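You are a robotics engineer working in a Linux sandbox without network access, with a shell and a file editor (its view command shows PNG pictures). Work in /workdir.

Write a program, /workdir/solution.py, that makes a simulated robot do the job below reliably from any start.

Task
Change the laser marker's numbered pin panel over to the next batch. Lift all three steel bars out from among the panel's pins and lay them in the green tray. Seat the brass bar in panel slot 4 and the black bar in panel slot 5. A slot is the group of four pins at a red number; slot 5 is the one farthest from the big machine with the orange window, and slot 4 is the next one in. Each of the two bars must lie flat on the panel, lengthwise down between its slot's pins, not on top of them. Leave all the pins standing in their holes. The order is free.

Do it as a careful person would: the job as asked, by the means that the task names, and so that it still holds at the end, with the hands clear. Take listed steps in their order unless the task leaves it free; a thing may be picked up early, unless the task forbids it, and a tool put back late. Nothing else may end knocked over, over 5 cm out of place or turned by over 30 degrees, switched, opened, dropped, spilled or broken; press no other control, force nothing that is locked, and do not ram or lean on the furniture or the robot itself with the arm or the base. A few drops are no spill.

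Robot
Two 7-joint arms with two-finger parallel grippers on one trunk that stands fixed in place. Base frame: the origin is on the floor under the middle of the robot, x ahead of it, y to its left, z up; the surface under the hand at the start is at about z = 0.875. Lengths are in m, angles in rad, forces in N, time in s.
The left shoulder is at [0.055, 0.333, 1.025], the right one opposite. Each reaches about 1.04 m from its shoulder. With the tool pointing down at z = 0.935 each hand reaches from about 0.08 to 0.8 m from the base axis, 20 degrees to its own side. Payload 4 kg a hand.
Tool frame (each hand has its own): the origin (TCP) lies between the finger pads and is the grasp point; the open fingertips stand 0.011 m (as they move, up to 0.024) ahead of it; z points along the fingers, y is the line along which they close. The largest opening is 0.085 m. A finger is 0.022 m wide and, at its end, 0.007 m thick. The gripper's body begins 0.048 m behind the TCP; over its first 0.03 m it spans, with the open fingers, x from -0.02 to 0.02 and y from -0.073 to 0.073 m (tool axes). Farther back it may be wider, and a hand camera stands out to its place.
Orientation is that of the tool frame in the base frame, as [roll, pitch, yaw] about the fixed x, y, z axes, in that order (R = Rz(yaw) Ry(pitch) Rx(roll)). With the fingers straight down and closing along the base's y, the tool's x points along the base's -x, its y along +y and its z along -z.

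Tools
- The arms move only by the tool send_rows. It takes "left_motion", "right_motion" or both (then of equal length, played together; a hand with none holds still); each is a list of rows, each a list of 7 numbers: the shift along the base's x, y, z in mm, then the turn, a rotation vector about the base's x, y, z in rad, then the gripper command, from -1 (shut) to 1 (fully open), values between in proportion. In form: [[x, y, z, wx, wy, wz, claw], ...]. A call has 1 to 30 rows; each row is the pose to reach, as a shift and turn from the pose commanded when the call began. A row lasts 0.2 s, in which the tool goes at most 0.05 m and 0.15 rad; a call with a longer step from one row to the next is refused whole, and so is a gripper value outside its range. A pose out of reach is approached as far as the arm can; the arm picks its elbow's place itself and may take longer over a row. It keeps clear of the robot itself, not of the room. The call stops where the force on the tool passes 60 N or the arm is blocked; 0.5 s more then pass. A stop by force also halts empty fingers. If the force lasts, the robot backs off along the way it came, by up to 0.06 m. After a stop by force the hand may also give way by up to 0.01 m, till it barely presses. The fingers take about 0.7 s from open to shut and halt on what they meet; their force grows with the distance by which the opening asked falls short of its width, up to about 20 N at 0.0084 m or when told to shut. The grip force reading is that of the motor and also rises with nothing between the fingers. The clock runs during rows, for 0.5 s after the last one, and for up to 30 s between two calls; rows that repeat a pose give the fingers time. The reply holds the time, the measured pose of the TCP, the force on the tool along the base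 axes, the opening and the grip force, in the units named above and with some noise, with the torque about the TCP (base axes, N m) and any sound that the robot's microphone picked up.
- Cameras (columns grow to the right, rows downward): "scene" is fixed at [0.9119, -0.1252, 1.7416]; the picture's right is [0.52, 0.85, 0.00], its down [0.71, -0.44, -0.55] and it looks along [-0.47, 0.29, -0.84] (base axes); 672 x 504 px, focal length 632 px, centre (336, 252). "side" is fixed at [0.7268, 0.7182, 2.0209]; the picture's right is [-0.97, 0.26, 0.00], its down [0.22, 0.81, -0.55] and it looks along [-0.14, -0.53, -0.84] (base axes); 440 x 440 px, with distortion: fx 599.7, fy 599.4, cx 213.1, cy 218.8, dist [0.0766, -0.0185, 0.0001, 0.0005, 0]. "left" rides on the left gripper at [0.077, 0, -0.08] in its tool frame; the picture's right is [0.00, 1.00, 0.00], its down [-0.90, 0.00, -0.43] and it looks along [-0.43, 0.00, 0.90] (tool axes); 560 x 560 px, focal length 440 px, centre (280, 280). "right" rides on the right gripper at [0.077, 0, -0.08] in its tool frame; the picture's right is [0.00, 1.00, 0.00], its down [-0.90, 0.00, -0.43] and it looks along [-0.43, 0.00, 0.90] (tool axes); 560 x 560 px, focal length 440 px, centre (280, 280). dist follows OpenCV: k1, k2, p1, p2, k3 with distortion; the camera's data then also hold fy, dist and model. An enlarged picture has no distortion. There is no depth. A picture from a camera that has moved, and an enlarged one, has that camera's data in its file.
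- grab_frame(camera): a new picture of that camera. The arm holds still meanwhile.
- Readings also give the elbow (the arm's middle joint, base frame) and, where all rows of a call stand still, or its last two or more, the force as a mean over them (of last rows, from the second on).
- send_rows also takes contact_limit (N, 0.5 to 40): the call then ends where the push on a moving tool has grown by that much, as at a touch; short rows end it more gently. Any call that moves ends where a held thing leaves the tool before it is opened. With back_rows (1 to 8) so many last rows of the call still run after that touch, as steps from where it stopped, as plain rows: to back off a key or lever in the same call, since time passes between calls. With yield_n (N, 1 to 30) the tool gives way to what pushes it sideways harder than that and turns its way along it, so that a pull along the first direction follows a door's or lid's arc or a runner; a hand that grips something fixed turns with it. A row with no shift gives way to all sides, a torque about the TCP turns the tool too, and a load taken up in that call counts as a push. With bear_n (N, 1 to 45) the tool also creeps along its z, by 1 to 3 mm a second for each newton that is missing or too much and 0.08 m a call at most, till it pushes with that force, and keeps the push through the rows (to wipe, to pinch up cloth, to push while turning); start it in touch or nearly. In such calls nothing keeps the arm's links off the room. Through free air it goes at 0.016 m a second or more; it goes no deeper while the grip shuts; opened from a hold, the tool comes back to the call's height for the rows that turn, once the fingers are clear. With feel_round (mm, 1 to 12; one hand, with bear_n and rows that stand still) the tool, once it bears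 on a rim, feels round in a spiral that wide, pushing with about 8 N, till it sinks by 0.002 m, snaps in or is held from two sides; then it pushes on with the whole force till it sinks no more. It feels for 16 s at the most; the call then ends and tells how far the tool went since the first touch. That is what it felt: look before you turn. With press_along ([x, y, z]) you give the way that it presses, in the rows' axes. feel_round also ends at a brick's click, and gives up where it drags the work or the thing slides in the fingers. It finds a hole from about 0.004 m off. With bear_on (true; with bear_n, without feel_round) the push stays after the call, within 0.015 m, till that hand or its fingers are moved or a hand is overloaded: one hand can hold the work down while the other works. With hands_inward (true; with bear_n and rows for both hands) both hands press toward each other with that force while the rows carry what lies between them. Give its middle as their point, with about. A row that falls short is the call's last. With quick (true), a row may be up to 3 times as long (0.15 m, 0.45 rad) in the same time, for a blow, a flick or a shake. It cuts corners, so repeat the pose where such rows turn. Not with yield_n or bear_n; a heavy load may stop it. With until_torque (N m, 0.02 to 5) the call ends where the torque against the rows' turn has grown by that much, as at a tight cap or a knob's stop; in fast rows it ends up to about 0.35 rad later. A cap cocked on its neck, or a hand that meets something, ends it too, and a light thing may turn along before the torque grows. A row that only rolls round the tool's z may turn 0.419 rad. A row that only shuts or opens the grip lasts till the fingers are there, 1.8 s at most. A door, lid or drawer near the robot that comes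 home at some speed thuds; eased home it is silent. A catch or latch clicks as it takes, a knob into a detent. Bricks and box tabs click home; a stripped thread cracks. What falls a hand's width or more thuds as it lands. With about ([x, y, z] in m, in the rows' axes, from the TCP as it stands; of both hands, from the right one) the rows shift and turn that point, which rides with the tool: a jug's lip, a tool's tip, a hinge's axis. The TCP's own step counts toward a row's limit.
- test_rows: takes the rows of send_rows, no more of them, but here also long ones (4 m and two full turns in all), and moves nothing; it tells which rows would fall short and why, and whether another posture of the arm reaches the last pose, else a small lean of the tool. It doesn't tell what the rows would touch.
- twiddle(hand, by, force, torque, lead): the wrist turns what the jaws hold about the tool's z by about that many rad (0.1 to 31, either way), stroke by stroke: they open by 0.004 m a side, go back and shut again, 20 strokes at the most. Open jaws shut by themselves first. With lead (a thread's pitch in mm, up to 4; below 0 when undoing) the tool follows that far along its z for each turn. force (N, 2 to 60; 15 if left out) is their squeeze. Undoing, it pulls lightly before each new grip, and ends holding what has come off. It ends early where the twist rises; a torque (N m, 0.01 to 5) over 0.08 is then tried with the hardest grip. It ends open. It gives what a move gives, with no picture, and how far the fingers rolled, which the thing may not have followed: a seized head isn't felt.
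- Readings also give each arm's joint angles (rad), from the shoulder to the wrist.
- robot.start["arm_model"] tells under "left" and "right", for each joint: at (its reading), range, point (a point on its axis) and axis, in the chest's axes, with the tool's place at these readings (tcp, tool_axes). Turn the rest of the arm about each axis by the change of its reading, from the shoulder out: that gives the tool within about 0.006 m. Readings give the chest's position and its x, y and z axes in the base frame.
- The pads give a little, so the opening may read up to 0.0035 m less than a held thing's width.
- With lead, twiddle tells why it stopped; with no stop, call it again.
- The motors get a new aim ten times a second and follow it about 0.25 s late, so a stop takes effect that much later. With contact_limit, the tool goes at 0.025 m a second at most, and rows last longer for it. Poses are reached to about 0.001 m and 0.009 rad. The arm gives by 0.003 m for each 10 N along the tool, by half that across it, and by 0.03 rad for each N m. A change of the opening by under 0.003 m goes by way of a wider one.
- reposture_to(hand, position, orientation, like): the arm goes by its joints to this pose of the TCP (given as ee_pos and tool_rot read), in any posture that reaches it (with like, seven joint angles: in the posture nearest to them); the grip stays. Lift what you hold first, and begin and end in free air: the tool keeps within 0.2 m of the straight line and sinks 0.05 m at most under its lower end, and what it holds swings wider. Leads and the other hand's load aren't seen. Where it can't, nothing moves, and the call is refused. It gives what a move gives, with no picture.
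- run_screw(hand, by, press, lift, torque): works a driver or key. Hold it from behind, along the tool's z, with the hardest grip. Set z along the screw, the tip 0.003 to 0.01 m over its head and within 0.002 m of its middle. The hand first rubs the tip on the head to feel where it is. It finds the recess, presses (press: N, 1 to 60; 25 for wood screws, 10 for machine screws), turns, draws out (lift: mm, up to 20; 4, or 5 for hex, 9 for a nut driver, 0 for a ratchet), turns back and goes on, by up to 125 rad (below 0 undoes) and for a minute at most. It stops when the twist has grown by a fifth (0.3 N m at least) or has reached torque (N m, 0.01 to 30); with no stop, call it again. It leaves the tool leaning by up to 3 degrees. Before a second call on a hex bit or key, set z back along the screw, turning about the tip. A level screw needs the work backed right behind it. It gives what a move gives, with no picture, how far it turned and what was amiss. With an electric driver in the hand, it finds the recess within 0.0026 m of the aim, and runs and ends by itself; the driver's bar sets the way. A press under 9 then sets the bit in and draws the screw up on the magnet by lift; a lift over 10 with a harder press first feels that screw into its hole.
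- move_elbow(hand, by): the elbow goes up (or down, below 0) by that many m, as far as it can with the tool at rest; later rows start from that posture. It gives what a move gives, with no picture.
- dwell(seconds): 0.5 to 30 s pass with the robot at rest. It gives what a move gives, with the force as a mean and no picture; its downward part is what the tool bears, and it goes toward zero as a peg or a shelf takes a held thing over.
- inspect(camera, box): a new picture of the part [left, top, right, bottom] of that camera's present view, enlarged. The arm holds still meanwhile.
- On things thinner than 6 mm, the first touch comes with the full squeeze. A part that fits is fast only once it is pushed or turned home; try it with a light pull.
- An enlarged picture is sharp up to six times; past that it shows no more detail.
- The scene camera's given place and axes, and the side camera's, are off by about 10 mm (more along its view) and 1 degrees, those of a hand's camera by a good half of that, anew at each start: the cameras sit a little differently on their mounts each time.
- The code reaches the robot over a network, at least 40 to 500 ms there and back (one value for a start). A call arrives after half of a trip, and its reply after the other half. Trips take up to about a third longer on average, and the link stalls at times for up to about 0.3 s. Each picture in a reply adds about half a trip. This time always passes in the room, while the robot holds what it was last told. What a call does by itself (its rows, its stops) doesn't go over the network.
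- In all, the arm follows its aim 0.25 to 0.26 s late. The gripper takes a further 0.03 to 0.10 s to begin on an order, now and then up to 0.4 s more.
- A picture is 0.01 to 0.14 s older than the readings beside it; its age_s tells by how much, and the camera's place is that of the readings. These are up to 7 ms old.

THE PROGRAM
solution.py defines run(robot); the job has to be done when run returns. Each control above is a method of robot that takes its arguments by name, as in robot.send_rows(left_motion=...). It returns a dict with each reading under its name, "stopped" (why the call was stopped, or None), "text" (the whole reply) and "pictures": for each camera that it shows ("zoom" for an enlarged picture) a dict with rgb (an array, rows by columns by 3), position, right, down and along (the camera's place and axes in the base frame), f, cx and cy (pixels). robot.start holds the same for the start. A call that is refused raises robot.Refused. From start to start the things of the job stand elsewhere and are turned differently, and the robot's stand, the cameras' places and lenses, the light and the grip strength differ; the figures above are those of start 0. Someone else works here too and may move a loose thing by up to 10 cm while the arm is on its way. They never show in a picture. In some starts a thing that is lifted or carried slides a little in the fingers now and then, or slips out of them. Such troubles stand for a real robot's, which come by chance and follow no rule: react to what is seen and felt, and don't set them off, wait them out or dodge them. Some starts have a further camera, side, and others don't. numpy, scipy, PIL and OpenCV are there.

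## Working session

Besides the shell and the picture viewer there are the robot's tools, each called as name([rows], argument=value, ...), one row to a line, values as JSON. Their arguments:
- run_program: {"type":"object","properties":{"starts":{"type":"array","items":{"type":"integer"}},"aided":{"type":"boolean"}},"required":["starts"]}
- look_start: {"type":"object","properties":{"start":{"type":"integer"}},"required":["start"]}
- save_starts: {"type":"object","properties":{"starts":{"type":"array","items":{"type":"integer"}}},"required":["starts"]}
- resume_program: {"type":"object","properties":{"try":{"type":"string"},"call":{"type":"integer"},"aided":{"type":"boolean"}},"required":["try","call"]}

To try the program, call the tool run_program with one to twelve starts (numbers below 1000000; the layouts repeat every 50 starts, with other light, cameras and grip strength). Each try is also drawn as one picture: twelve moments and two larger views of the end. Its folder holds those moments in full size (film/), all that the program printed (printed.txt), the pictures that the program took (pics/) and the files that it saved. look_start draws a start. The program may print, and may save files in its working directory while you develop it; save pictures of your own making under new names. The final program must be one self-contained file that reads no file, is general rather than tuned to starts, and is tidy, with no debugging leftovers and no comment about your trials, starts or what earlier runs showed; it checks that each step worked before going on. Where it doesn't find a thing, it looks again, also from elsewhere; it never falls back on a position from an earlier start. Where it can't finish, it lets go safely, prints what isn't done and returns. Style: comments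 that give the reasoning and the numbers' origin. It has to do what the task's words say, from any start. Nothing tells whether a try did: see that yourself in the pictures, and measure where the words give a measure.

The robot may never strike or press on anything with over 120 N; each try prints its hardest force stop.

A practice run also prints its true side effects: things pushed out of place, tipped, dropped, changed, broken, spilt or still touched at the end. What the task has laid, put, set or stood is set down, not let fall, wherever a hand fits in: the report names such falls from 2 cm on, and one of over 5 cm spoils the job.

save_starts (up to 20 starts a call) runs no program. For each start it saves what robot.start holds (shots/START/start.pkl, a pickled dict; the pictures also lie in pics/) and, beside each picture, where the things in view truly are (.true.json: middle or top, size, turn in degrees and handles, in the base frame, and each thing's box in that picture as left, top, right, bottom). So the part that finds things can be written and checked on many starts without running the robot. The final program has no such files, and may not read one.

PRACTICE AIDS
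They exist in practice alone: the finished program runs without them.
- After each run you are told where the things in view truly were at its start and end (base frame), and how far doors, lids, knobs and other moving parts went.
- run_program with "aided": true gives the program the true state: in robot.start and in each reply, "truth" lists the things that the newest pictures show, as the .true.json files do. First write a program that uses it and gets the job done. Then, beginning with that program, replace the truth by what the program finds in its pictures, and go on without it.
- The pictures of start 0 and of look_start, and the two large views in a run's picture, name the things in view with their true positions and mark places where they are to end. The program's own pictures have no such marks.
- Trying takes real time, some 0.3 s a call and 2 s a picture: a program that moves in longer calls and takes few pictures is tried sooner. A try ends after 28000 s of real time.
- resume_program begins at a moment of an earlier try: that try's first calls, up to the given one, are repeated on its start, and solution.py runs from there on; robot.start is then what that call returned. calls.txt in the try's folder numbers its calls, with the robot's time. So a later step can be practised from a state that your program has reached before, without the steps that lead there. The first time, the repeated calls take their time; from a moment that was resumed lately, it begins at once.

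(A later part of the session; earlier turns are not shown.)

```bash
cd /workdir && cat src/00_head* src/10_geometry* src/20_camera*
```

```text
"""Change the laser marker's pin panel over to the next batch."""
import itertools
from typing import NamedTuple

import cv2
import numpy as np
from scipy.optimize import least_squares
from scipy.spatial.transform import Rotation

UP = np.array([0.0, 0.0, 1.0])
DEG = np.pi / 180

# The hand, in tool axes.
TIP = 0.0247                                # nearly shut fingertips, found by touch
CORNER = np.array([-0.011, 0.0, TIP])       # their lowest corner when the hand leans
CAMERA = np.array([0.077, 0.0, -0.08])
CAMERA_LEAN = np.arcsin(0.43)               # at this lean the camera looks straight down
WIDEST = 0.085

# The right arm, from the robot's arm model.
SHOULDER = np.array([0.06, -0.33, 1.025])
WRIST = 0.3095                              # from the wrist joint to the TCP
STRETCH = (0.33, 0.728)                     # shoulder to wrist; the links add up to 0.735
HEADINGS = (-55 * DEG, 140 * DEG)           # well within the last joint's range

# The parts, as measured in calibrated pictures.
BAR_LENGTH, BAR_WIDTH, BAR_THICKNESS = 0.070, 0.013, 0.006
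BAR_AREA = (-BAR_LENGTH / 2, BAR_LENGTH / 2, -BAR_WIDTH / 2, BAR_WIDTH / 2)
TRAY_AREA = (-0.095, 0.095, -0.050, 0.050)
TRAY_HEIGHT, TRAY_WALL = 0.012, 0.004       # the floor is as thick as the wall

# The station's shape, measured the same way, in the panel's frame: the origin is on the
# panel in the middle of slot 3, x runs along the slots away from their red numbers, and
# y points to slot 5. Where the station stands is found anew in every run.
SLOT_PITCH = 0.07155
SLOTS = {n: np.array([0.0, (n - 3) * SLOT_PITCH, 0.0]) for n in range(1, 6)}
PINS = np.array([slot + [x, y, 0] for slot in SLOTS.values()
                 for x in (-0.0262, 0.0262) for y in (-0.0107, 0.0107)])
PIN_RADIUS, PIN_HEIGHT = 0.003, 0.009
HOLES = np.array([slot + [x, y, 0] for slot in SLOTS.values()
                  for x in (-0.1358, -0.0817) for y in (-0.0107, 0.0107)])
SCREWS = np.array([[-0.1448, -0.1098, 0], [-0.1448, -0.0015, 0], [-0.1448, 0.1068, 0],
                   [0.0328, -0.1098, 0], [0.0328, 0.1068, 0]])
NUMBERS = np.array([slot + [-0.0587, -0.0014, 0] for slot in SLOTS.values()])
PANEL_AREA, PANEL_CORNER = (-0.171, 0.062, -0.178, 0.175), 0.030
PANEL_HEIGHT = 0.087                        # above the table
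TABLE_AREA = (-0.515, 0.070, -0.228, 0.220)
KNOB, KNOB_RADIUS = np.array([-0.379, -0.142, 0.004 - PANEL_HEIGHT]), 0.018
MACHINE_Y = -0.36                           # beyond its low ledge the machine rises
TABLE_Z = 0.875                             # from the task; only a first guess

# The job.
COUNTS = {"steel": 3, "brass": 1, "black": 1}
GOAL_SLOTS = {"brass": 4, "black": 5}
TRAVEL = 0.032                              # over panel or table; clears pins, knob and bars
HOVER = 0.025                               # over a floor; clears a bar on its narrow side
TOUCH = 3.0                                 # N; three times the force sensor's noise


# ---------------------------------------------------------------- geometry

def ahead(heading):
    """The level unit vector of a heading."""
    return np.array([np.cos(heading), np.sin(heading), 0.0])


def wrap(angle, period=2 * np.pi):
    return (angle + period / 2) % period - period / 2


def at_height(point, z):
    return np.array([point[0], point[1], z])


def level_distance(a, b):
    return float(np.hypot(a[0] - b[0], a[1] - b[1]))


def inside(points, area, margin=0.0):
    """Whether points lie in area = (x min, x max, y min, y max), shrunk by margin."""
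    x, y = points[..., 0], points[..., 1]
    return ((x > area[0] + margin) & (x < area[1] - margin)
            & (y > area[2] + margin) & (y < area[3] - margin))


def outline(area, heights, spacing, radius=0.0):
    """Points round an area with corners of that radius, once at each height."""
    x0, x1, y0, y1 = np.add(area, [radius, -radius, radius, -radius])
    corners = np.array([[x1, y1], [x0, y1], [x0, y0], [x1, y0]])
    ring = []
    for k, corner in enumerate(corners):
        turns = np.linspace(k, k + 1, int(2 * radius / spacing) + 2) * np.pi / 2
        arc = corner + radius * np.column_stack([np.cos(turns), np.sin(turns)])
        side = corners[(k + 1) % 4] - corner
        steps = np.linspace(0, 1, int(np.linalg.norm(side) / spacing) + 2)
        ring += [arc, arc[-1] + steps[:, None] * side]
    ring = np.vstack(ring)
    return np.vstack([np.column_stack([ring, np.full(len(ring), z)]) for z in heights])


def box_corners(box):
    """The eight corners of box = (x min, x max, y min, y max, z min, z max)."""
    return np.array(list(itertools.product(*np.reshape(box, (3, 2)))))


class Frame:
    """A level frame in the base frame: x along its heading, z up."""

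    def __init__(self, origin, heading):
        self.origin = np.array(origin, float)
        self.heading = float(heading)
        self.axes = np.column_stack([ahead(heading), ahead(heading + np.pi / 2), UP])

    def to_base(self, points):
        return np.asarray(points, float) @ self.axes.T + self.origin

    def to_local(self, points):
        return (np.asarray(points, float) - self.origin) @ self.axes

    def moved(self, shift, turn=0.0):
        """The frame shifted along its own axes, then turned."""
        return Frame(self.to_base(shift), self.heading + turn)

    def lines_up(self, other, distance, turn):
        """Whether two bars on these frames would lie alike, either end first."""
        return (level_distance(self.origin, other.origin) < distance
                and abs(wrap(self.heading - other.heading, np.pi)) < turn)


def tip_reach(opening):
    """How far the fingertips stand ahead of the TCP. They swing on links of 57.5 mm,
    which gives the data sheet's 11 mm when open and TIP when nearly shut."""
    link = 0.0575
    return TIP - link + np.sqrt(link ** 2 - (opening / 2 - 0.0057) ** 2)


def hand_boxes(opening):
    """The hand as boxes in tool axes, for y >= 0 (it is symmetric). Fingers and body
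    follow the data sheet; the rest is measured in side views of the hand."""
    half, tip = opening / 2, tip_reach(opening)
    return np.array([
        [-0.011, 0.011, half, half + 0.007, tip - 0.008, tip],             # fingertip
        [-0.011, 0.011, half, half + 0.013, tip - 0.038, tip - 0.008],     # finger
        [-0.014, 0.014, half, half + 0.020, tip - 0.046, tip - 0.038],     # its root
        [-0.016, 0.016, half, half + 0.036, tip - 0.068, tip - 0.046],     # its links
        [-0.020, 0.020, 0.0, 0.065 + 0.1 * opening, -0.090, -0.048],       # body
        [-0.046, 0.046, 0.0, 0.046, -0.320, -0.075],                       # wrist
        [-0.062, -0.030, 0.0, 0.022, -0.110, -0.068],                      # plug housing
        [0.040, 0.112, 0.0, 0.022, -0.122, -0.070],                        # camera
        [0.040, 0.098, 0.0, 0.048, -0.182, -0.138]])                       # wrist sensor


class Pose(NamedTuple):
    """A pose of the hand. The fingers close level and at right angles to the heading;
    they lean from straight down towards the heading, with the camera on the upper side.
    point is where their lowest corners meet when they are shut."""
    point: np.ndarray
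    heading: float
    lean: float

    @property
    def axes(self):
        forward = ahead(self.heading)
        x = np.cos(self.lean) * forward + np.sin(self.lean) * UP
        z = np.sin(self.lean) * forward - np.cos(self.lean) * UP
        return np.column_stack([x, ahead(self.heading - np.pi / 2), z])

    @property
    def tcp(self):
        return self.point - self.axes @ CORNER

    def shifted(self, shift):
        return self._replace(point=self.point + shift)

    def at(self, z):
        return self._replace(point=at_height(self.point, z))

    def towards(self, other, share):
        return Pose(*(a + share * (b - a) for a, b in zip(self, other)))


def camera_pose(place, heading, lean):
    """The pose that puts the hand camera at a place."""
    axes = Pose(place, heading, lean).axes
    return Pose(place + axes @ (CORNER - CAMERA), heading, lean)


# ---------------------------------------------------------------- pictures

class View:
    """A picture from the hand camera. mount is how the camera really sits against its
    given place: a shift and a rotation vector, both in the camera's axes."""

    def __init__(self, picture, opening, mount):
        self.rgb = np.asarray(picture["rgb"], np.float32)
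        self.focal = picture["f"]
        self.centre = np.array([picture["cx"], picture["cy"]]) - 0.5    # as pixel indices
        self.given_place = np.array(picture["position"], float)
        self.given_axes = np.column_stack([picture[k] for k in ("right", "down", "along")])
        self.set_mount(mount)
        self.free = np.ones(self.rgb.shape[:2], np.float32)     # 0 where something is in the way
        sin, cos = np.sin(CAMERA_LEAN), np.cos(CAMERA_LEAN)
        camera_in_tool = np.array([[0, -cos, -sin], [1, 0, 0], [0, -sin, cos]])
        for finger, side in itertools.product(hand_boxes(opening)[:4], (1, -1)):
            corners = (box_corners(finger) * [1, side, 1] - CAMERA) @ camera_in_tool
            self.hide(self.given_place + corners @ self.given_axes.T)

    def set_mount(self, mount):
        self.place = self.given_place + self.given_axes @ mount[:3]
        self.axes = self.given_axes @ Rotation.from_rotvec(mount[3:]).as_matrix()

    def project(self, points):
        seen = (points - self.place) @ self.axes
        return seen[..., :2] / np.maximum(seen[..., 2:], 1e-3) * self.focal + self.centre

    def on_level(self, pixels, z):
        """Where the rays through these pixels meet the height z."""
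        flat = (np.reshape(pixels, (-1, 2)) - self.centre) / self.focal
        rays = np.column_stack([flat, np.ones(len(flat))]) @ self.axes.T
        return self.place + rays * (z - self.place[2]) / np.minimum(rays[:, 2:], -1e-3)

    def hide(self, corners):
        """Leave out what a body with these corners covers, and 5 px round it."""
        if np.all((corners - self.place) @ self.axes[:, 2] > 0.02):
            hull = cv2.convexHull(self.project(corners).astype(np.int32))
            cv2.fillConvexPoly(self.free, hull, 0)
            cv2.polylines(self.free, [hull], True, 0, 10)

    def from_above(self, image, frame, area, scale):
        """An image of this view redrawn on a frame's level, as if seen from straight
        above: columns along x, rows along y, scale metres a pixel."""
        size = [int(round((area[k + 1] - area[k]) / scale)) + 1 for k in (0, 2)]
        first = frame.to_base([area[0], area[2], 0]) - self.place
        seen = self.axes.T @ np.column_stack([frame.axes[:, :2] * scale, first])
        lens = np.array([[self.focal, 0, self.centre[0]], [0, self.focal, self.centre[1]],
                         [0, 0, 1]])
        return cv2.warpPerspective(image, lens @ seen, size,
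                                   flags=cv2.INTER_LINEAR | cv2.WARP_INVERSE_MAP)

    def shows(self, points):
        """Which of the points are in the picture and not behind a finger."""
        column, row = np.round(self.project(points)).astype(int).T
        rows, columns = self.free.shape
        within = (column >= 4) & (column < columns - 4) & (row >= 4) & (row < rows - 4)
        return within & (self.free[row % rows, column % columns] > 0)
```

```bash
cd /workdir && cat src/30_panel* src/40_things* src/50_arm*
```

```text
# ---------------------------------------------------------------- finding the panel

def dark_spots(view):
    """The centres of small round dark spots, in pixels. The panel's empty holes stay
    under 0.3 of their surroundings' brightness in any light, unlike its shiny pins."""
    grey = view.rgb.mean(axis=2)
    wider_than_a_hole = cv2.getStructuringElement(cv2.MORPH_ELLIPSE, (31, 31))
    ground = cv2.morphologyEx(cv2.GaussianBlur(grey, (0, 0), 1), cv2.MORPH_CLOSE,
                              wider_than_a_hole)
    ratio = grey / np.maximum(ground, 1)
    count, labels, stats, _ = cv2.connectedComponentsWithStats((ratio < 0.6).astype(np.uint8))
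    spots = []
    for label in range(1, count):
        x, y, width, height, size = stats[label]
        if not 8 <= size <= 500 or max(width, height) > 1.7 * min(width, height):
            continue
        if size < 0.6 * width * height or min(x, y) < 3:
            continue
        window = np.s_[y - 2:y + height + 2, x - 2:x + width + 2]
        if ratio[window].shape != (height + 4, width + 4) or view.free[window].min() < 1:
            continue
        # Weighting the blurred rim by its darkness gives the centre to about 0.1 px.
        blob = cv2.dilate((labels[window] == label).astype(np.uint8), np.ones((3, 3), np.uint8))
        weight = np.clip((0.8 - ratio[window]) / 0.4, 0, 1) * blob
        rows, columns = np.mgrid[window]
        spots.append([np.average(columns, weights=weight), np.average(rows, weights=weight)])
    return np.reshape(spots, (-1, 2))


def red_discs(view):
    """The centres of red patches, in pixels. Glare pales the numbers' discs to pink, so
    redness counts from 0.12 above the picture's own colour cast."""
    red, green, _ = cv2.GaussianBlur(view.rgb, (0, 0), 1).transpose(2, 0, 1)
    redness = (red - green) / (red + 10)
    mask = (redness > np.median(redness) + 0.12).astype(np.uint8)
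    contours, _ = cv2.findContours(mask, cv2.RETR_EXTERNAL, cv2.CHAIN_APPROX_NONE)
    circles = [cv2.minEnclosingCircle(c)[0] for c in contours if cv2.contourArea(c) > 100]
    return np.reshape(circles, (-1, 2))


def nearest(points, others):
    """For each point the index of the nearest of the others, and how far off that is."""
    if len(others) == 0:
        return np.zeros(len(points), int), np.full(len(points), np.inf)
    distances = np.linalg.norm(points[:, None, :2] - others[None, :, :2], axis=2)
    return distances.argmin(axis=1), distances.min(axis=1)


def match_panel(view, z, expected=None):
    """Lay the panel's pattern over the spots of a view. Returns the panel's frame, the
    holes that were seen and their pixels, or None. The pattern repeats from slot to slot,
    so without an expected frame nearly all of it has to be in view."""
    pixels = dark_spots(view)
    spots, discs = view.on_level(pixels, z), view.on_level(red_discs(view), z)
    pair = HOLES[1] - HOLES[0]
    best, best_score = None, 0
    for first, second in itertools.permutations(spots, 2):
        if abs(level_distance(first, second) - pair[1]) > 0.003:
            continue
        heading = np.arctan2(*(second - first)[1::-1]) - np.pi / 2
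        for hole in HOLES[::2]:
            frame = Frame(first - Frame([0, 0, 0], heading).to_base(hole), heading)
            if expected is not None and (level_distance(frame.origin, expected.origin) > 0.03
                                         or abs(wrap(heading - expected.heading)) > 10 * DEG):
                continue
            score = ((nearest(frame.to_base(np.vstack([HOLES, SCREWS])), spots)[1] < 0.006).sum()
                     + 2 * (nearest(frame.to_base(NUMBERS), discs)[1] < 0.008).sum())
            if score > best_score:
                best, best_score = frame, score
    if best is None:
        return None
    # One pair gives the heading only roughly: refit it to all the holes that matched.
    for _ in range(2):
        index, distance = nearest(best.to_base(HOLES), spots)
        seen = distance < 0.007
        if seen.sum() < 4:
            return None
        model, found = HOLES[seen], spots[index[seen]]
        as_complex = [(p - p.mean(axis=0)) @ [1, 1j, 0] for p in (model, found)]
        heading = np.angle(np.vdot(*as_complex))
        best = Frame((found - Frame([0, 0, 0], heading).to_base(model)).mean(axis=0), heading)
    # 17 holes can't be had from four slots' worth of the pattern.
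    numbers = (nearest(best.to_base(NUMBERS), discs)[1] < 0.008).sum()
    if numbers < 1 or seen.sum() < (17 if expected is None else 4):
        return None
    return best, model, pixels[index[seen]]


def calibrate(sightings, panel):
    """Fit the camera's mount and the panel's frame to (view, holes, pixels) taken from
    different sides. Returns both and the median error in pixels."""
    def errors(values):
        frame = Frame(values[6:9], values[9])
        parts = []
        for view, holes, pixels in sightings:
            view.set_mount(values[:6])
            parts.append((view.project(frame.to_base(holes)) - pixels).ravel())
        # The mount is known to about 6 mm and 0.01 rad: a weak pull keeps the fit sane.
        return np.concatenate(parts + [values[:6] / 0.02])

    first = np.r_[np.zeros(6), panel.origin, panel.heading]
    values = least_squares(errors, first, loss="soft_l1", f_scale=0.5, x_scale=0.001).x
    return values[:6], Frame(values[6:9], values[9]), np.median(np.abs(errors(values)[:-6]))


def empty_holes(view, places):
    """At which of the places a hole is seen with no pin in it. That is only told from
    within 17 degrees of straight above, since a pin's side may be as dark as a hole."""
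    rays = places - view.place
    steep = np.hypot(rays[:, 0], rays[:, 1]) < -np.tan(17 * DEG) * rays[:, 2]
    grey = cv2.GaussianBlur(view.rgb.mean(axis=2), (0, 0), 2)
    column, row = np.clip(np.round(view.project(places)).astype(int), 0, len(grey) - 1).T
    return steep & view.shows(places) & (grey[row, column] < 0.2 * np.percentile(grey, 80))


# ---------------------------------------------------------------- finding bars and tray

LEAST_RATING = 0.21     # rims, shadows and rows of pins rate up to 0.19
SURE_RATING = 0.27      # flat bars in plain view rate 0.3 to 0.5
FREE_TABLE = (TABLE_AREA[0], PANEL_AREA[0] + 0.005, *TABLE_AREA[2:])
TRAY_RANGE = np.add(TABLE_AREA, [-0.08, 0.08, -0.08, 0.08])     # it may overhang the table


class Bar(NamedTuple):
    kind: str           # "steel", "brass" or "black"
    frame: Frame        # under its middle, on what it lies on; x runs along the bar
    rating: float       # how clearly it was seen, up to 1


def sweep(image, rate, turns):
    """rate(image) rates each pixel as the middle of a thing that lies along the
    rows. Try it at all turns; returns each pixel's best rating and the turn for that."""
    size = np.array(image.shape[1::-1])
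    best, best_turn = np.full(size[::-1], -1, np.float32), np.zeros(size[::-1])
    for turn in turns:
        warp = cv2.getRotationMatrix2D(tuple(size / 2), turn / DEG, 1)
        turned_size = (np.abs(warp[:, :2]) @ size).astype(int)
        warp[:, 2] += (turned_size - size) // 2
        rating = rate(cv2.warpAffine(image, warp, tuple(turned_size)))
        rating = cv2.warpAffine(rating, warp, tuple(size),
                                flags=cv2.INTER_LINEAR | cv2.WARP_INVERSE_MAP)
        best_turn[rating > best] = turn
        best = np.maximum(best, rating)
    return best, best_turn


def pixel_places(image, area, scale):
    """For each pixel of a top view of the area, its place on the level."""
    rows, columns = np.indices(image.shape)
    return np.dstack([area[0] + columns * scale, area[2] + rows * scale, 0 * rows])


def peak(ratings, turns, level, area, scale):
    """The frame on the level that a sweep rated best, and its rating."""
    row, column = np.unravel_index(ratings.argmax(), ratings.shape)
    origin = level.to_base([area[0] + column * scale, area[2] + row * scale, 0])
    return Frame(origin, level.heading + turns[row, column]), float(ratings[row, column])


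def fine_detail(view, level, area, scale, masked):
    """A top view of the steps in brightness and colour. Taking a blurred copy off the
    picture's logarithm removes the light's strength and soft shadows."""
    logs = np.log(view.rgb + 12)
    fine = cv2.GaussianBlur(logs, (0, 0), 0.6) - cv2.GaussianBlur(logs, (0, 0), 2.5)
    if masked:
        fine *= cv2.GaussianBlur(view.free, (0, 0), 1.5)[..., None]
    return cv2.pyrDown(view.from_above(fine, level, area, scale / 2))


def edges_along_rows(detail, run, pixel):
    """How clearly each place lies on an edge along the rows, from 0 to 1. Steel mirrors the
    room and may be darker or lighter than its ground, so only the size of a step counts.
    Averaging over run removes the grain; both run and a camera pixel are in rows."""
    smooth = cv2.blur(detail, (int(run) | 1, 1))
    along, across = (cv2.transform(cv2.Sobel(smooth, -1, *order, ksize=1) ** 2, np.full((1, 3), 1 / 3))
                     for order in ((1, 0), (0, 1)))
    # A change of 1.8 % over two pixels counts half, so that grain stays below; so does a
    # step that runs 14 degrees askew, or that has half the strength of another close by.
    nearby = cv2.dilate(across, np.ones((2 * int(3 * pixel) + 1, 1), np.uint8))
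    return across / (across + (0.018 / max(pixel, 1)) ** 2 + 16 * along + nearby / 4)


def sweep_for_bars(view, level, area, scale, turns, masked=True):
    """Rate the places on a level as the middle of a bar's upper face: two long edges that
    end together, and an edge across at the ends. Seen aslant, or lying on its narrow
    side, a bar shows other widths than its own; lying higher, it looks longer."""
    pixel = (view.place[2] - level.origin[2]) / view.focal / scale

    def window(length, width):
        return int(round(length / scale)) | 1, int(round(width / scale)) | 1

    def mean(image, length, width):
        return cv2.blur(image, window(length, width))

    def either_side(image, distance, axis):
        return [np.roll(image, sign * int(round(distance / scale)), axis) for sign in (1, -1)]

    def rate(detail):
        sides = edges_along_rows(detail, 0.007 / scale, pixel)
        ends = edges_along_rows(cv2.transpose(detail), 0.003 / scale, pixel).T
        ends = cv2.GaussianBlur(ends, (0, 0), 0.0007 / scale)
        # Each third of an edge has to show, within 1 mm of its line.
        thirds = mean(sides, 0.022, 0)
        loose = cv2.dilate(thirds, np.ones(window(0, 0.002)[::-1], np.uint8))
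        thirds = 0.8 * loose + 0.2 * thirds
        edge = np.minimum(thirds, np.minimum(*either_side(thirds, 0.023, 1)))
        edge -= sum(either_side(loose, 0.050, 1)) / 2
        ratings = []
        for widths in ([BAR_THICKNESS], [0.010, BAR_WIDTH, 0.016]):
            end = mean(ends, 0, widths[0] - 0.002)
            end = np.max([weight * sum(either_side(end, BAR_LENGTH / 2 * size, 1))
                          for size, weight in ((1, 1), (1.04, 0.8), (1.08, 0.65))], axis=0)
            both = np.max([np.minimum(*either_side(edge, width / 2, 0)) for width in widths], axis=0)
            ratings.append(np.sqrt(np.maximum(both * end / 2, 0))
                           - mean(sides, 0.060, widths[0] - 0.006) / 2)
        return np.maximum(*ratings)

    return sweep(fine_detail(view, level, area, scale, masked), rate, turns)


def measure_bar(view, expected, masked=True):
    """The frame of the bar within 8 mm and 8 degrees of an expected one, or None."""
    level = expected.moved(BAR_THICKNESS * UP)
    area, scale = (-0.055, 0.055, -0.022, 0.022), 0.00025
    ratings, turns = sweep_for_bars(view, level, area, scale, np.arange(-8, 8.1, 0.5) * DEG, masked)
    ratings[np.linalg.norm(pixel_places(ratings, area, scale), axis=2) > 0.008] = 0
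    frame, rating = peak(ratings, turns, level, area, scale)
    return frame.moved(-BAR_THICKNESS * UP) if rating > LEAST_RATING else None


def kind_of(view, face):
    """Tell a bar's kind by its upper face, against the white of table and panel. Brass
    shows at most 0.6 as much blue as red. The black bar reaches 0.44 of white in glare,
    and steel falls to 0.55 where it mirrors nothing bright. None for the tray's green."""
    strip = view.from_above(view.rgb, face, (-0.03, 0.03, -0.002, 0.002), 0.001)
    white = np.percentile(view.rgb.reshape(-1, 3), 80, axis=0)
    red, green, blue = np.median(strip.reshape(-1, 3), axis=0) / white
    if green > 1.3 * red:
        return None
    return "brass" if blue < 0.75 * red else "black" if green < 0.45 else "steel"


def find_bars(view, floor, area):
    """The bars that lie in an area of a floor."""
    level, scale, border = floor.moved(BAR_THICKNESS * UP), 0.001, 0.045
    area = np.add(area, [-border, border, -border, border])
    ratings, turns = sweep_for_bars(view, level, area, scale, np.arange(0, 180, 5) * DEG)
    places = pixel_places(ratings, area, scale)
    ratings[~inside(places, area, border)] = 0
    bars = []
    while ratings.max() > LEAST_RATING:
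        face, rating = peak(ratings, turns, level, area, scale)
        ratings[inside(face.to_local(level.to_base(places)), BAR_AREA, -0.004)] = 0
        kind = kind_of(view, face)
        if kind:
            bars.append(Bar(kind, face.moved(-BAR_THICKNESS * UP), rating))
    return bars


def likeliest(seen):
    """Each bar once, from its clearest sighting, and no more of a kind than there are.
    Glare only ever lightens, so a bar that looked black in any view is the black one."""
    bars = []
    for bar in sorted(seen, key=lambda bar: -bar.rating):
        if any(bar.frame.lines_up(other.frame, 0.010, 20 * DEG) for other in bars):
            continue
        if any(other.kind == "black" and bar.frame.lines_up(other.frame, 0.004, 8 * DEG)
               for other in seen):
            bar = bar._replace(kind="black")
        if sum(other.kind == bar.kind for other in bars) < COUNTS[bar.kind]:
            bars.append(bar)
    return bars


def green_from_above(view, level, area, scale):
    """A top view that is 1 where the tray's green shows, -1 elsewhere, 0 where unseen."""
    red, green, blue = cv2.split(cv2.GaussianBlur(view.rgb, (0, 0), 1))
    is_green = green - np.maximum(red, blue) > 0.15 * green + 3
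    signed = np.where(is_green, view.free, -view.free)
    return view.from_above(signed, level, area, scale)


def find_tray(views, table):
    """The tray's frame on the table, or None. At half the tray's height its outline is
    wider than the tray by the same on all sides, so the middle comes out right."""
    level, scale = table.moved(TRAY_HEIGHT / 2 * UP), 0.002
    green = np.sign(sum(green_from_above(view, level, TRAY_RANGE, scale) for view in views))
    # Bars that lie in the tray hide its green: close gaps of up to 20 mm.
    green[cv2.morphologyEx(green, cv2.MORPH_CLOSE, np.ones((11, 11), np.uint8)) > 0] = 1
    size = tuple(int(2 * TRAY_AREA[k] / scale) | 1 for k in (1, 3))
    ratings, turns = sweep(cv2.GaussianBlur(green, (0, 0), 2),
                           lambda image: cv2.blur(image, size), np.arange(0, 180, 1.5) * DEG)
    frame, rating = peak(ratings, turns, level, TRAY_RANGE, scale)
    # The blur leaves 0.9 for a tray in full view.
    return frame.moved(-TRAY_HEIGHT / 2 * UP) if rating > 0.7 else None


def tray_has_moved(view, table, tray):
    """Whether over 3 square cm of a view disagree with where the tray should be."""
    level, scale = table.moved(TRAY_HEIGHT / 2 * UP), 0.002
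    green = green_from_above(view, level, TRAY_RANGE, scale)
    places = tray.to_local(level.to_base(pixel_places(green, TRAY_RANGE, scale)))
    wrong = ((green < -0.5) & inside(places, TRAY_AREA, 0.005)
             | (green > 0.5) & ~inside(places, TRAY_AREA, -0.008))
    return wrong.sum() * scale ** 2 > 3e-4


# ---------------------------------------------------------------- moving

class Setback(Exception):
    """A step did not work. The job goes on from a fresh look at the station."""


def wrist_of(pose):
    return pose.tcp - WRIST * pose.axes[:, 2]


def stretch(pose):
    """How far the right arm's wrist is from its shoulder."""
    return float(np.linalg.norm(wrist_of(pose) - SHOULDER))


def within_reach(pose):
    """The pose, shifted level by as little as puts it in easy reach."""
    arm = wrist_of(pose) - SHOULDER
    level = np.hypot(arm[0], arm[1])
    length = np.clip(stretch(pose), STRETCH[0] + 0.04, STRETCH[1] - 0.015)
    wanted = np.sqrt(max(length ** 2 - arm[2] ** 2, 0.04))
    return pose.shifted(at_height(arm, 0) * (wanted / level - 1))


def path_through(poses, step, turn):
    """Poses on straight lines from the first through the others, at most step and turn apart."""
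    path = []
    for start, goal in zip(poses, poses[1:]):
        angle = np.hypot(goal.heading - start.heading, goal.lean - start.lean)
        way = np.linalg.norm(goal.point - start.point) + angle * np.linalg.norm(CORNER)
        count = int(max(way / step, angle / turn)) + 1
        path += [start.towards(goal, (k + 1) / count) for k in range(count)]
    return path


class Arm:
    """One arm, with its latest readings."""

    def __init__(self, robot, side):
        self.robot, self.side = robot, side
        self.claw = 1.0
        self.pose = Pose(None, np.pi, 0.0)      # only to count the heading on from
        self._read(robot.start)

    def _read(self, reply):
        self.tcp = np.array(reply[f"{self.side}_ee_pos"])
        self.axes = Rotation.from_euler("xyz", reply[f"{self.side}_tool_rot"]).as_matrix()
        self.opening = reply[f"{self.side}_opening"]
        self.joints = reply[f"{self.side}_joint angles"]
        heading = np.arctan2(self.axes[1, 1], self.axes[0, 1]) + np.pi / 2
        heading = self.pose.heading + wrap(heading - self.pose.heading)
        lean = np.arctan2(self.axes[:, 2] @ ahead(heading), -self.axes[2, 2])
        self.pose = Pose(self.tcp + self.axes @ CORNER, heading, lean)

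    def _rows(self, path):
        rows = [np.r_[(pose.tcp - self.tcp) * 1000,
                      Rotation.from_matrix(pose.axes @ self.axes.T).as_rotvec(), self.claw]
                for pose in path]
        return {f"{self.side}_motion": np.array(rows).tolist()}

    def _send(self, path, **options):
        """Run a path in calls of 24 rows, which turn by under half a turn each. Returns
        why it was stopped, if it was."""
        for k in range(0, len(path), 24):
            reply = self.robot.send_rows(**self._rows(path[k:k + 24]), **options)
            self._read(reply)
            if reply["stopped"] or any("out of reach" in key for key in reply):
                return reply["stopped"] or "out of reach"
        return None

    def can_reach(self, *poses):
        reply = self.robot.test_rows(**self._rows(path_through([self.pose, *poses], 0.4, 0.6)[:30]))
        return not any("fall short" in key for key in reply)

    def move(self, *poses, step=0.03):
        """Go through the poses and come to rest at the last. A long move can end some
        millimetres off; a short one then makes up for it."""
        goal = poses[-1]
        for way in (poses, [goal], [goal]):
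            stopped = self._send(path_through([self.pose, *way], step, 0.12) + [goal] * 2)
            if stopped:
                raise Setback(stopped)
            if np.linalg.norm(self.pose.point - goal.point) < 0.003:
                return
        raise Setback("the hand did not get there")

    def lower(self, goal):
        """Go down the vertical through the goal until something is touched, 10 mm below
        the goal at the latest. Returns how far above the goal that was."""
        way = [goal.at(self.pose.point[2] - 0.001), goal.shifted(-0.010 * UP)]
        stopped = self._send(path_through([self.pose, *way], 0.002, 0.03), contact_limit=TOUCH)
        if stopped is None or "force" not in stopped:
            raise Setback(stopped or "nothing was there to touch")
        return self.pose.point[2] - goal.point[2]

    def set_opening(self, opening):
        claw = 2 * opening / WIDEST - 1
        if claw != self.claw:
            self.claw = claw
            self._send([self.pose] * 2)

    def reposture(self, pose, joints):
        """Go to a pose in the posture that is nearest to these joint angles."""
        self._read(self.robot.reposture_to(
            hand=self.side, position=pose.tcp.tolist(), like=joints,
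            orientation=Rotation.from_matrix(pose.axes).as_euler("xyz").tolist()))
```

```bash
cd /workdir && cat src/60_plan*
```

```text
# ---------------------------------------------------------------- planning

class Grip(NamedTuple):
    """How the hand holds a bar."""
    turn: float         # the hand's heading against the bar's
    along: float        # from the bar's middle to the fingers
    lean: float
    width: float        # of what lies between the fingers
    opening: float      # on the way down and up

    def pose(self, frame):
        """The pose that holds a bar on this frame, the fingertips level with its underside."""
        heading = HEADINGS[0] + (frame.heading + self.turn - HEADINGS[0]) % (2 * np.pi)
        pose = Pose(frame.to_base([self.along, 0, 0]), heading, self.lean)
        # The pads touch the bar in a triangle; this is how far its middle is from their corner.
        middle = BAR_THICKNESS * (1 / np.tan(self.lean) - np.tan(self.lean)) / 3
        return pose.shifted((TIP - tip_reach(self.width)) * pose.axes[:, 2]
                            - middle * ahead(heading))

    def frame(self, pose):
        """Where the bar is that this pose holds."""
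        heading = pose.heading - self.turn
        return Frame(pose.point - self.pose(Frame([0, 0, 0], heading)).point, heading)

    def letting_go(self):
        """The same grip with the fingers just 3.5 mm off the bar on either side."""
        return self._replace(opening=self.width + 0.007)

    def boxes(self):
        """The hand with all the room that its fingers sweep as they shut."""
        boxes = hand_boxes(self.opening)
        boxes[:4, 2] = (self.width - BAR_WIDTH + BAR_THICKNESS) / 2
        return boxes


# The best grips come first. The slots are only in reach with a lean of about 46 degrees,
# which also lets the fingers' corners in between the pins; less lean helps near the robot.
# A bar whose sides are blocked is taken by its ends.
LEANS = (46 * DEG, 50 * DEG, 25 * DEG, 12 * DEG)
GRIPS = ([Grip(turn, along, lean, BAR_WIDTH, opening)
          for along in (0, 0.008, -0.008, 0.016, -0.016, 0.024, -0.024)
          for opening in (0.028, 0.020) for lean in LEANS for turn in (0, np.pi)]
         + [Grip(turn, 0, lean, BAR_LENGTH, 0.078)
            for lean in LEANS for turn in (np.pi / 2, -np.pi / 2)])


def fixtures():
    """Points on all that stands fast, in the panel's frame."""
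    pin = outline(PIN_RADIUS * np.array([-1, 1, -1, 1]), [0.003, PIN_HEIGHT], 0.004, PIN_RADIUS)
    knob = outline(KNOB_RADIUS * np.array([-1, 1, -1, 1]), [0.004, 0.016], 0.005, KNOB_RADIUS)
    machine = itertools.product(np.arange(-0.9, 0.3, 0.03), [MACHINE_Y], np.arange(-0.09, 0.4, 0.03))
    return np.vstack([outline(PANEL_AREA, np.arange(0, -PANEL_HEIGHT, -0.016), 0.008, PANEL_CORNER),
                      *(np.unique(pin.round(5), axis=0) + place for place in PINS),
                      knob + KNOB, list(machine)])


def clearance(points, boxes):
    """The least distance from a set of points, or from each of a stack of sets, to boxes
    that are mirrored in y, in the same axes."""
    points = np.where([False, True, False], np.abs(points), points)[..., None, :]
    beyond = np.maximum(np.maximum(boxes[:, ::2] - points, points - boxes[:, 1::2]), 0)
    return np.sqrt((beyond ** 2).sum(axis=-1).min(axis=(-2, -1)))


def in_range(pose):
    """Whether the right arm takes a pose with ease, its wrist well ahead of the trunk."""
    return (pose.heading < HEADINGS[1] and STRETCH[0] < stretch(pose) < STRETCH[1]
            and wrist_of(pose)[0] > 0.22)


def room_for_hand(grip, frame, obstacles):
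    """How near the hand comes to the obstacles with a bar on this frame; 0 out of range."""
    pose = grip.pose(frame)
    if not (in_range(pose) and in_range(pose.shifted(TRAVEL * UP))):
        return 0.0
    return clearance((obstacles - pose.tcp) @ pose.axes, grip.boxes())


def room_for_bar(frame, obstacles):
    return clearance(frame.to_local(obstacles), np.array([BAR_AREA + (0, 0.02)]))


def fits(grip, frame, obstacles, margin):
    return room_for_hand(grip, frame, obstacles) > margin and room_for_bar(frame, obstacles) > margin


def bar_points(frame):
    return frame.to_base(outline(BAR_AREA, [0.002, 0.008], 0.005))


class Station:
    """What is known about the station."""

    def __init__(self, panel):
        self.panel = panel
        self.table = panel.moved(-PANEL_HEIGHT * UP)
        self.fixtures = panel.to_base(fixtures())
        self.tray = None
        self.bars = []
        self.laid = []          # the frames at which bars were set down in their goals

    def slot(self, kind):
        return self.panel.moved(SLOTS[GOAL_SLOTS[kind]])

    def in_tray(self, frame, margin=0.0):
        """Whether a bar on this frame is within the tray's rim, by this margin."""
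        corners = frame.to_base(box_corners(BAR_AREA + (0, 0)))
        return bool(self.tray and inside(self.tray.to_local(corners), TRAY_AREA, margin).all())

    def move_tray(self, tray):
        """Note the tray's place. If it was moved, what was laid in it has gone along."""
        old = self.tray
        if old and not old.lines_up(tray, 0.005, 4 * DEG):
            turn = wrap(tray.heading - old.heading, np.pi)
            new = Frame(tray.origin, old.heading + turn)
            self.laid = [Frame(new.to_base(old.to_local(frame.origin)), frame.heading + turn)
                         if self.in_tray(frame) else frame for frame in self.laid]
        self.tray = tray

    def is_done(self, bar):
        """A bar that fell into its goal doesn't count: it may lie askew or on edge."""
        if not any(bar.frame.lines_up(frame, 0.007, 8 * DEG) for frame in self.laid):
            return False
        if bar.kind == "steel":
            return self.in_tray(bar.frame)
        return bar.frame.lines_up(self.slot(bar.kind), 0.006, 5 * DEG)

    def done(self, kind):
        return sum(bar.kind == kind and self.is_done(bar) for bar in self.bars)

    def pending(self):
        """The bars still to be moved. Those on the panel come first, to clear the slots."""
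        return sorted((bar for bar in self.bars if not self.is_done(bar)),
                      key=lambda bar: (-round(bar.frame.origin[2] - self.panel.origin[2], 1),
                                       bar.kind != "steel"))

    def forget(self, bar):
        self.bars = [other for other in self.bars if other is not bar]
        self.laid = [frame for frame in self.laid if not frame.lines_up(bar.frame, 0.007, 8 * DEG)]

    def obstacles(self, without=None):
        points = [self.fixtures]
        if self.tray:
            for area in (TRAY_AREA, np.add(TRAY_AREA, TRAY_WALL * np.array([1, -1, 1, -1]))):
                points.append(self.tray.to_base(outline(area, [0.006, TRAY_HEIGHT], 0.005)))
        return np.vstack(points + [bar_points(bar.frame) for bar in self.bars if bar is not without])

    def raised(self, pose):
        """The pose, lifted to where nothing of the station is in the way."""
        return pose.at(max(pose.point[2], self.panel.origin[2] + TRAVEL))

    def way(self, start, goal, grip=None):
        """The poses that lead from start to above the goal. With a grip a bar is carried,
        and like any loose part it is kept low, so that it has not far to fall."""
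        high = [self.raised(start), self.raised(goal)]
        on_panel = [pose.point[2] > self.panel.origin[2] - 0.010 for pose in (start, goal)]
        if grip is None or all(on_panel):
            return high
        low = self.table.origin[2] + TRAVEL + 0.002
        ways = [[start.at(low), goal.at(low)]]
        if any(on_panel):
            # Change height 25 mm off the panel's edge, over the barest table on the way.
            upper, lower = (start, goal) if on_panel[0] else (goal, start)
            things = self.obstacles()[len(self.fixtures):]

            def cost(step):
                bare = nearest(step.point[None], things)[1][0]
                return (level_distance(upper.point, step.point) + level_distance(step.point, lower.point)
                        + 3 * max(0.06 - bare, 0) + 0.3 * self.in_tray(grip.frame(step), -0.04))

            steps = [grip.pose(self.table.moved([PANEL_AREA[0] - 0.060, y, 0], -grip.turn))
                     for y in np.linspace(-0.12, 0.12, 13)]
            ways = [[self.raised(upper), self.raised(step), step.at(low), lower.at(low)]
                    for step in sorted(steps, key=cost)]
            ways = [way if on_panel[0] else way[::-1] for way in ways]
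        return next((way for way in ways if all(
            fits(grip, grip.frame(pose), self.fixtures, 0.008)
            for pose in path_through(way, 0.02, 0.1))), high)


class Planner:
    """Finds grips and places for one bar, with the other things as they lie now."""

    def __init__(self, station, bar):
        self.station, self.bar = station, bar
        self.obstacles = station.obstacles(without=bar)
        self.known_places = {}

    def goal_places(self, grip):
        """The frames in its goal at which this grip can set the bar down, best first."""
        grip = grip.letting_go()
        if grip not in self.known_places:
            search = self.slot_places if self.bar.kind in GOAL_SLOTS else self.tray_places
            self.known_places[grip] = search(grip)
        return self.known_places[grip]

    def slot_places(self, grip):
        frame = self.station.slot(self.bar.kind).moved([0, 0, 0], -grip.turn)
        # The pins leave the bar only 1.2 mm a side.
        free = (grip.width == BAR_WIDTH and room_for_hand(grip, frame, self.obstacles) > 0.003
                and room_for_bar(frame, self.obstacles) > 0.0005)
        return [frame] if free else []

    def tray_places(self, grip):
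        station, tray = self.station, self.station.tray
        if tray is None:
            return []

        def cost(frame):
            """Bars lie best across the tray, and the arm is neither folded nor twisted."""
            pose = grip.pose(frame)
            return (abs(wrap(frame.heading - tray.heading - np.pi / 2, np.pi)) / (30 * DEG)
                    + abs(tray.to_local(frame.origin)[1]) / 0.03
                    + max(0.42 - stretch(pose), 0) / 0.04 + abs(pose.heading - 60 * DEG) / (60 * DEG))

        frames = [tray.moved([x, y, TRAY_WALL + 0.001], turn)
                  for x in np.linspace(-0.06, 0.06, 9) for y in np.linspace(-0.018, 0.018, 5)
                  for turn in np.arange(0, 360, 15) * DEG]
        frames = sorted((frame for frame in frames if station.in_tray(frame, TRAY_WALL + 0.008)), key=cost)
        frames = list(itertools.islice((f for f in frames if fits(grip, f, self.obstacles, 0.005)), 150))
        if not frames:
            return []
        # Prefer places that leave room for the bars still to come, with 3 mm more for errors.
        # follows[j, i] says that a bar can go to place j while one lies at place i.
        bars = np.array([bar_points(frame) for frame in frames])
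        follows = np.array([np.minimum(room_for_hand(grip, frame, bars), room_for_bar(frame, bars)) > 0.008
                            for frame in frames])
        room_for = follows.any(axis=0).astype(int) + (follows @ follows & follows).any(axis=0)
        to_come = COUNTS["steel"] - 1 - station.done("steel")
        return [frames[k] for k in np.argsort(-np.minimum(room_for, to_come), kind="stable")]

    def last_grip(self):
        """The best grip that would take the bar to its goal from a free place, or None."""
        return next((grip for grip in GRIPS if self.goal_places(grip)), None)

    def spare_places(self, grip):
        """Free places on the table, nearest first, where there is room to tip the bar over
        and to take it with its last grip."""
        table, last = self.station.table, self.last_grip() or GRIPS[0]
        roomy = last._replace(opening=max(last.opening, 0.060))
        frames = [table.moved([x, y, 0.001], turn)
                  for x in np.arange(TABLE_AREA[0] + 0.07, PANEL_AREA[0] - 0.06, 0.02)
                  for y in np.arange(TABLE_AREA[2] + 0.07, TABLE_AREA[3] - 0.07, 0.02)
                  for turn in np.arange(0, 360, 45) * DEG]
        for frame in sorted(frames, key=lambda f: level_distance(f.origin, self.bar.frame.origin)
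                            + 0.02 * abs(wrap(grip.pose(f).heading - table.heading))):
            if (not self.station.in_tray(frame, -0.04) and fits(grip, frame, self.obstacles, 0.008)
                    and any(fits(roomy, frame.moved([0, 0, 0], turn), self.obstacles, 0.008)
                            for turn in (0, np.pi))):
                yield frame

    def plans(self):
        """Ways to move the bar, best first, as the grip, the place and whether that is its
        goal. Where no grip suits both ends of the way, it goes by way of a spare place."""
        room = {grip: room_for_hand(grip, self.bar.frame, self.obstacles) for grip in GRIPS}
        for least, most in ((0.004, np.inf), (0.0015, 0.004)):
            grips = [grip for grip in GRIPS if least < room[grip] <= most]
            for grip in grips:
                for place in self.goal_places(grip)[:2]:
                    yield grip, place, True
            for grip in grips if self.last_grip() else ():
                for place in itertools.islice(self.spare_places(grip), 2):
                    yield grip, place, False
```

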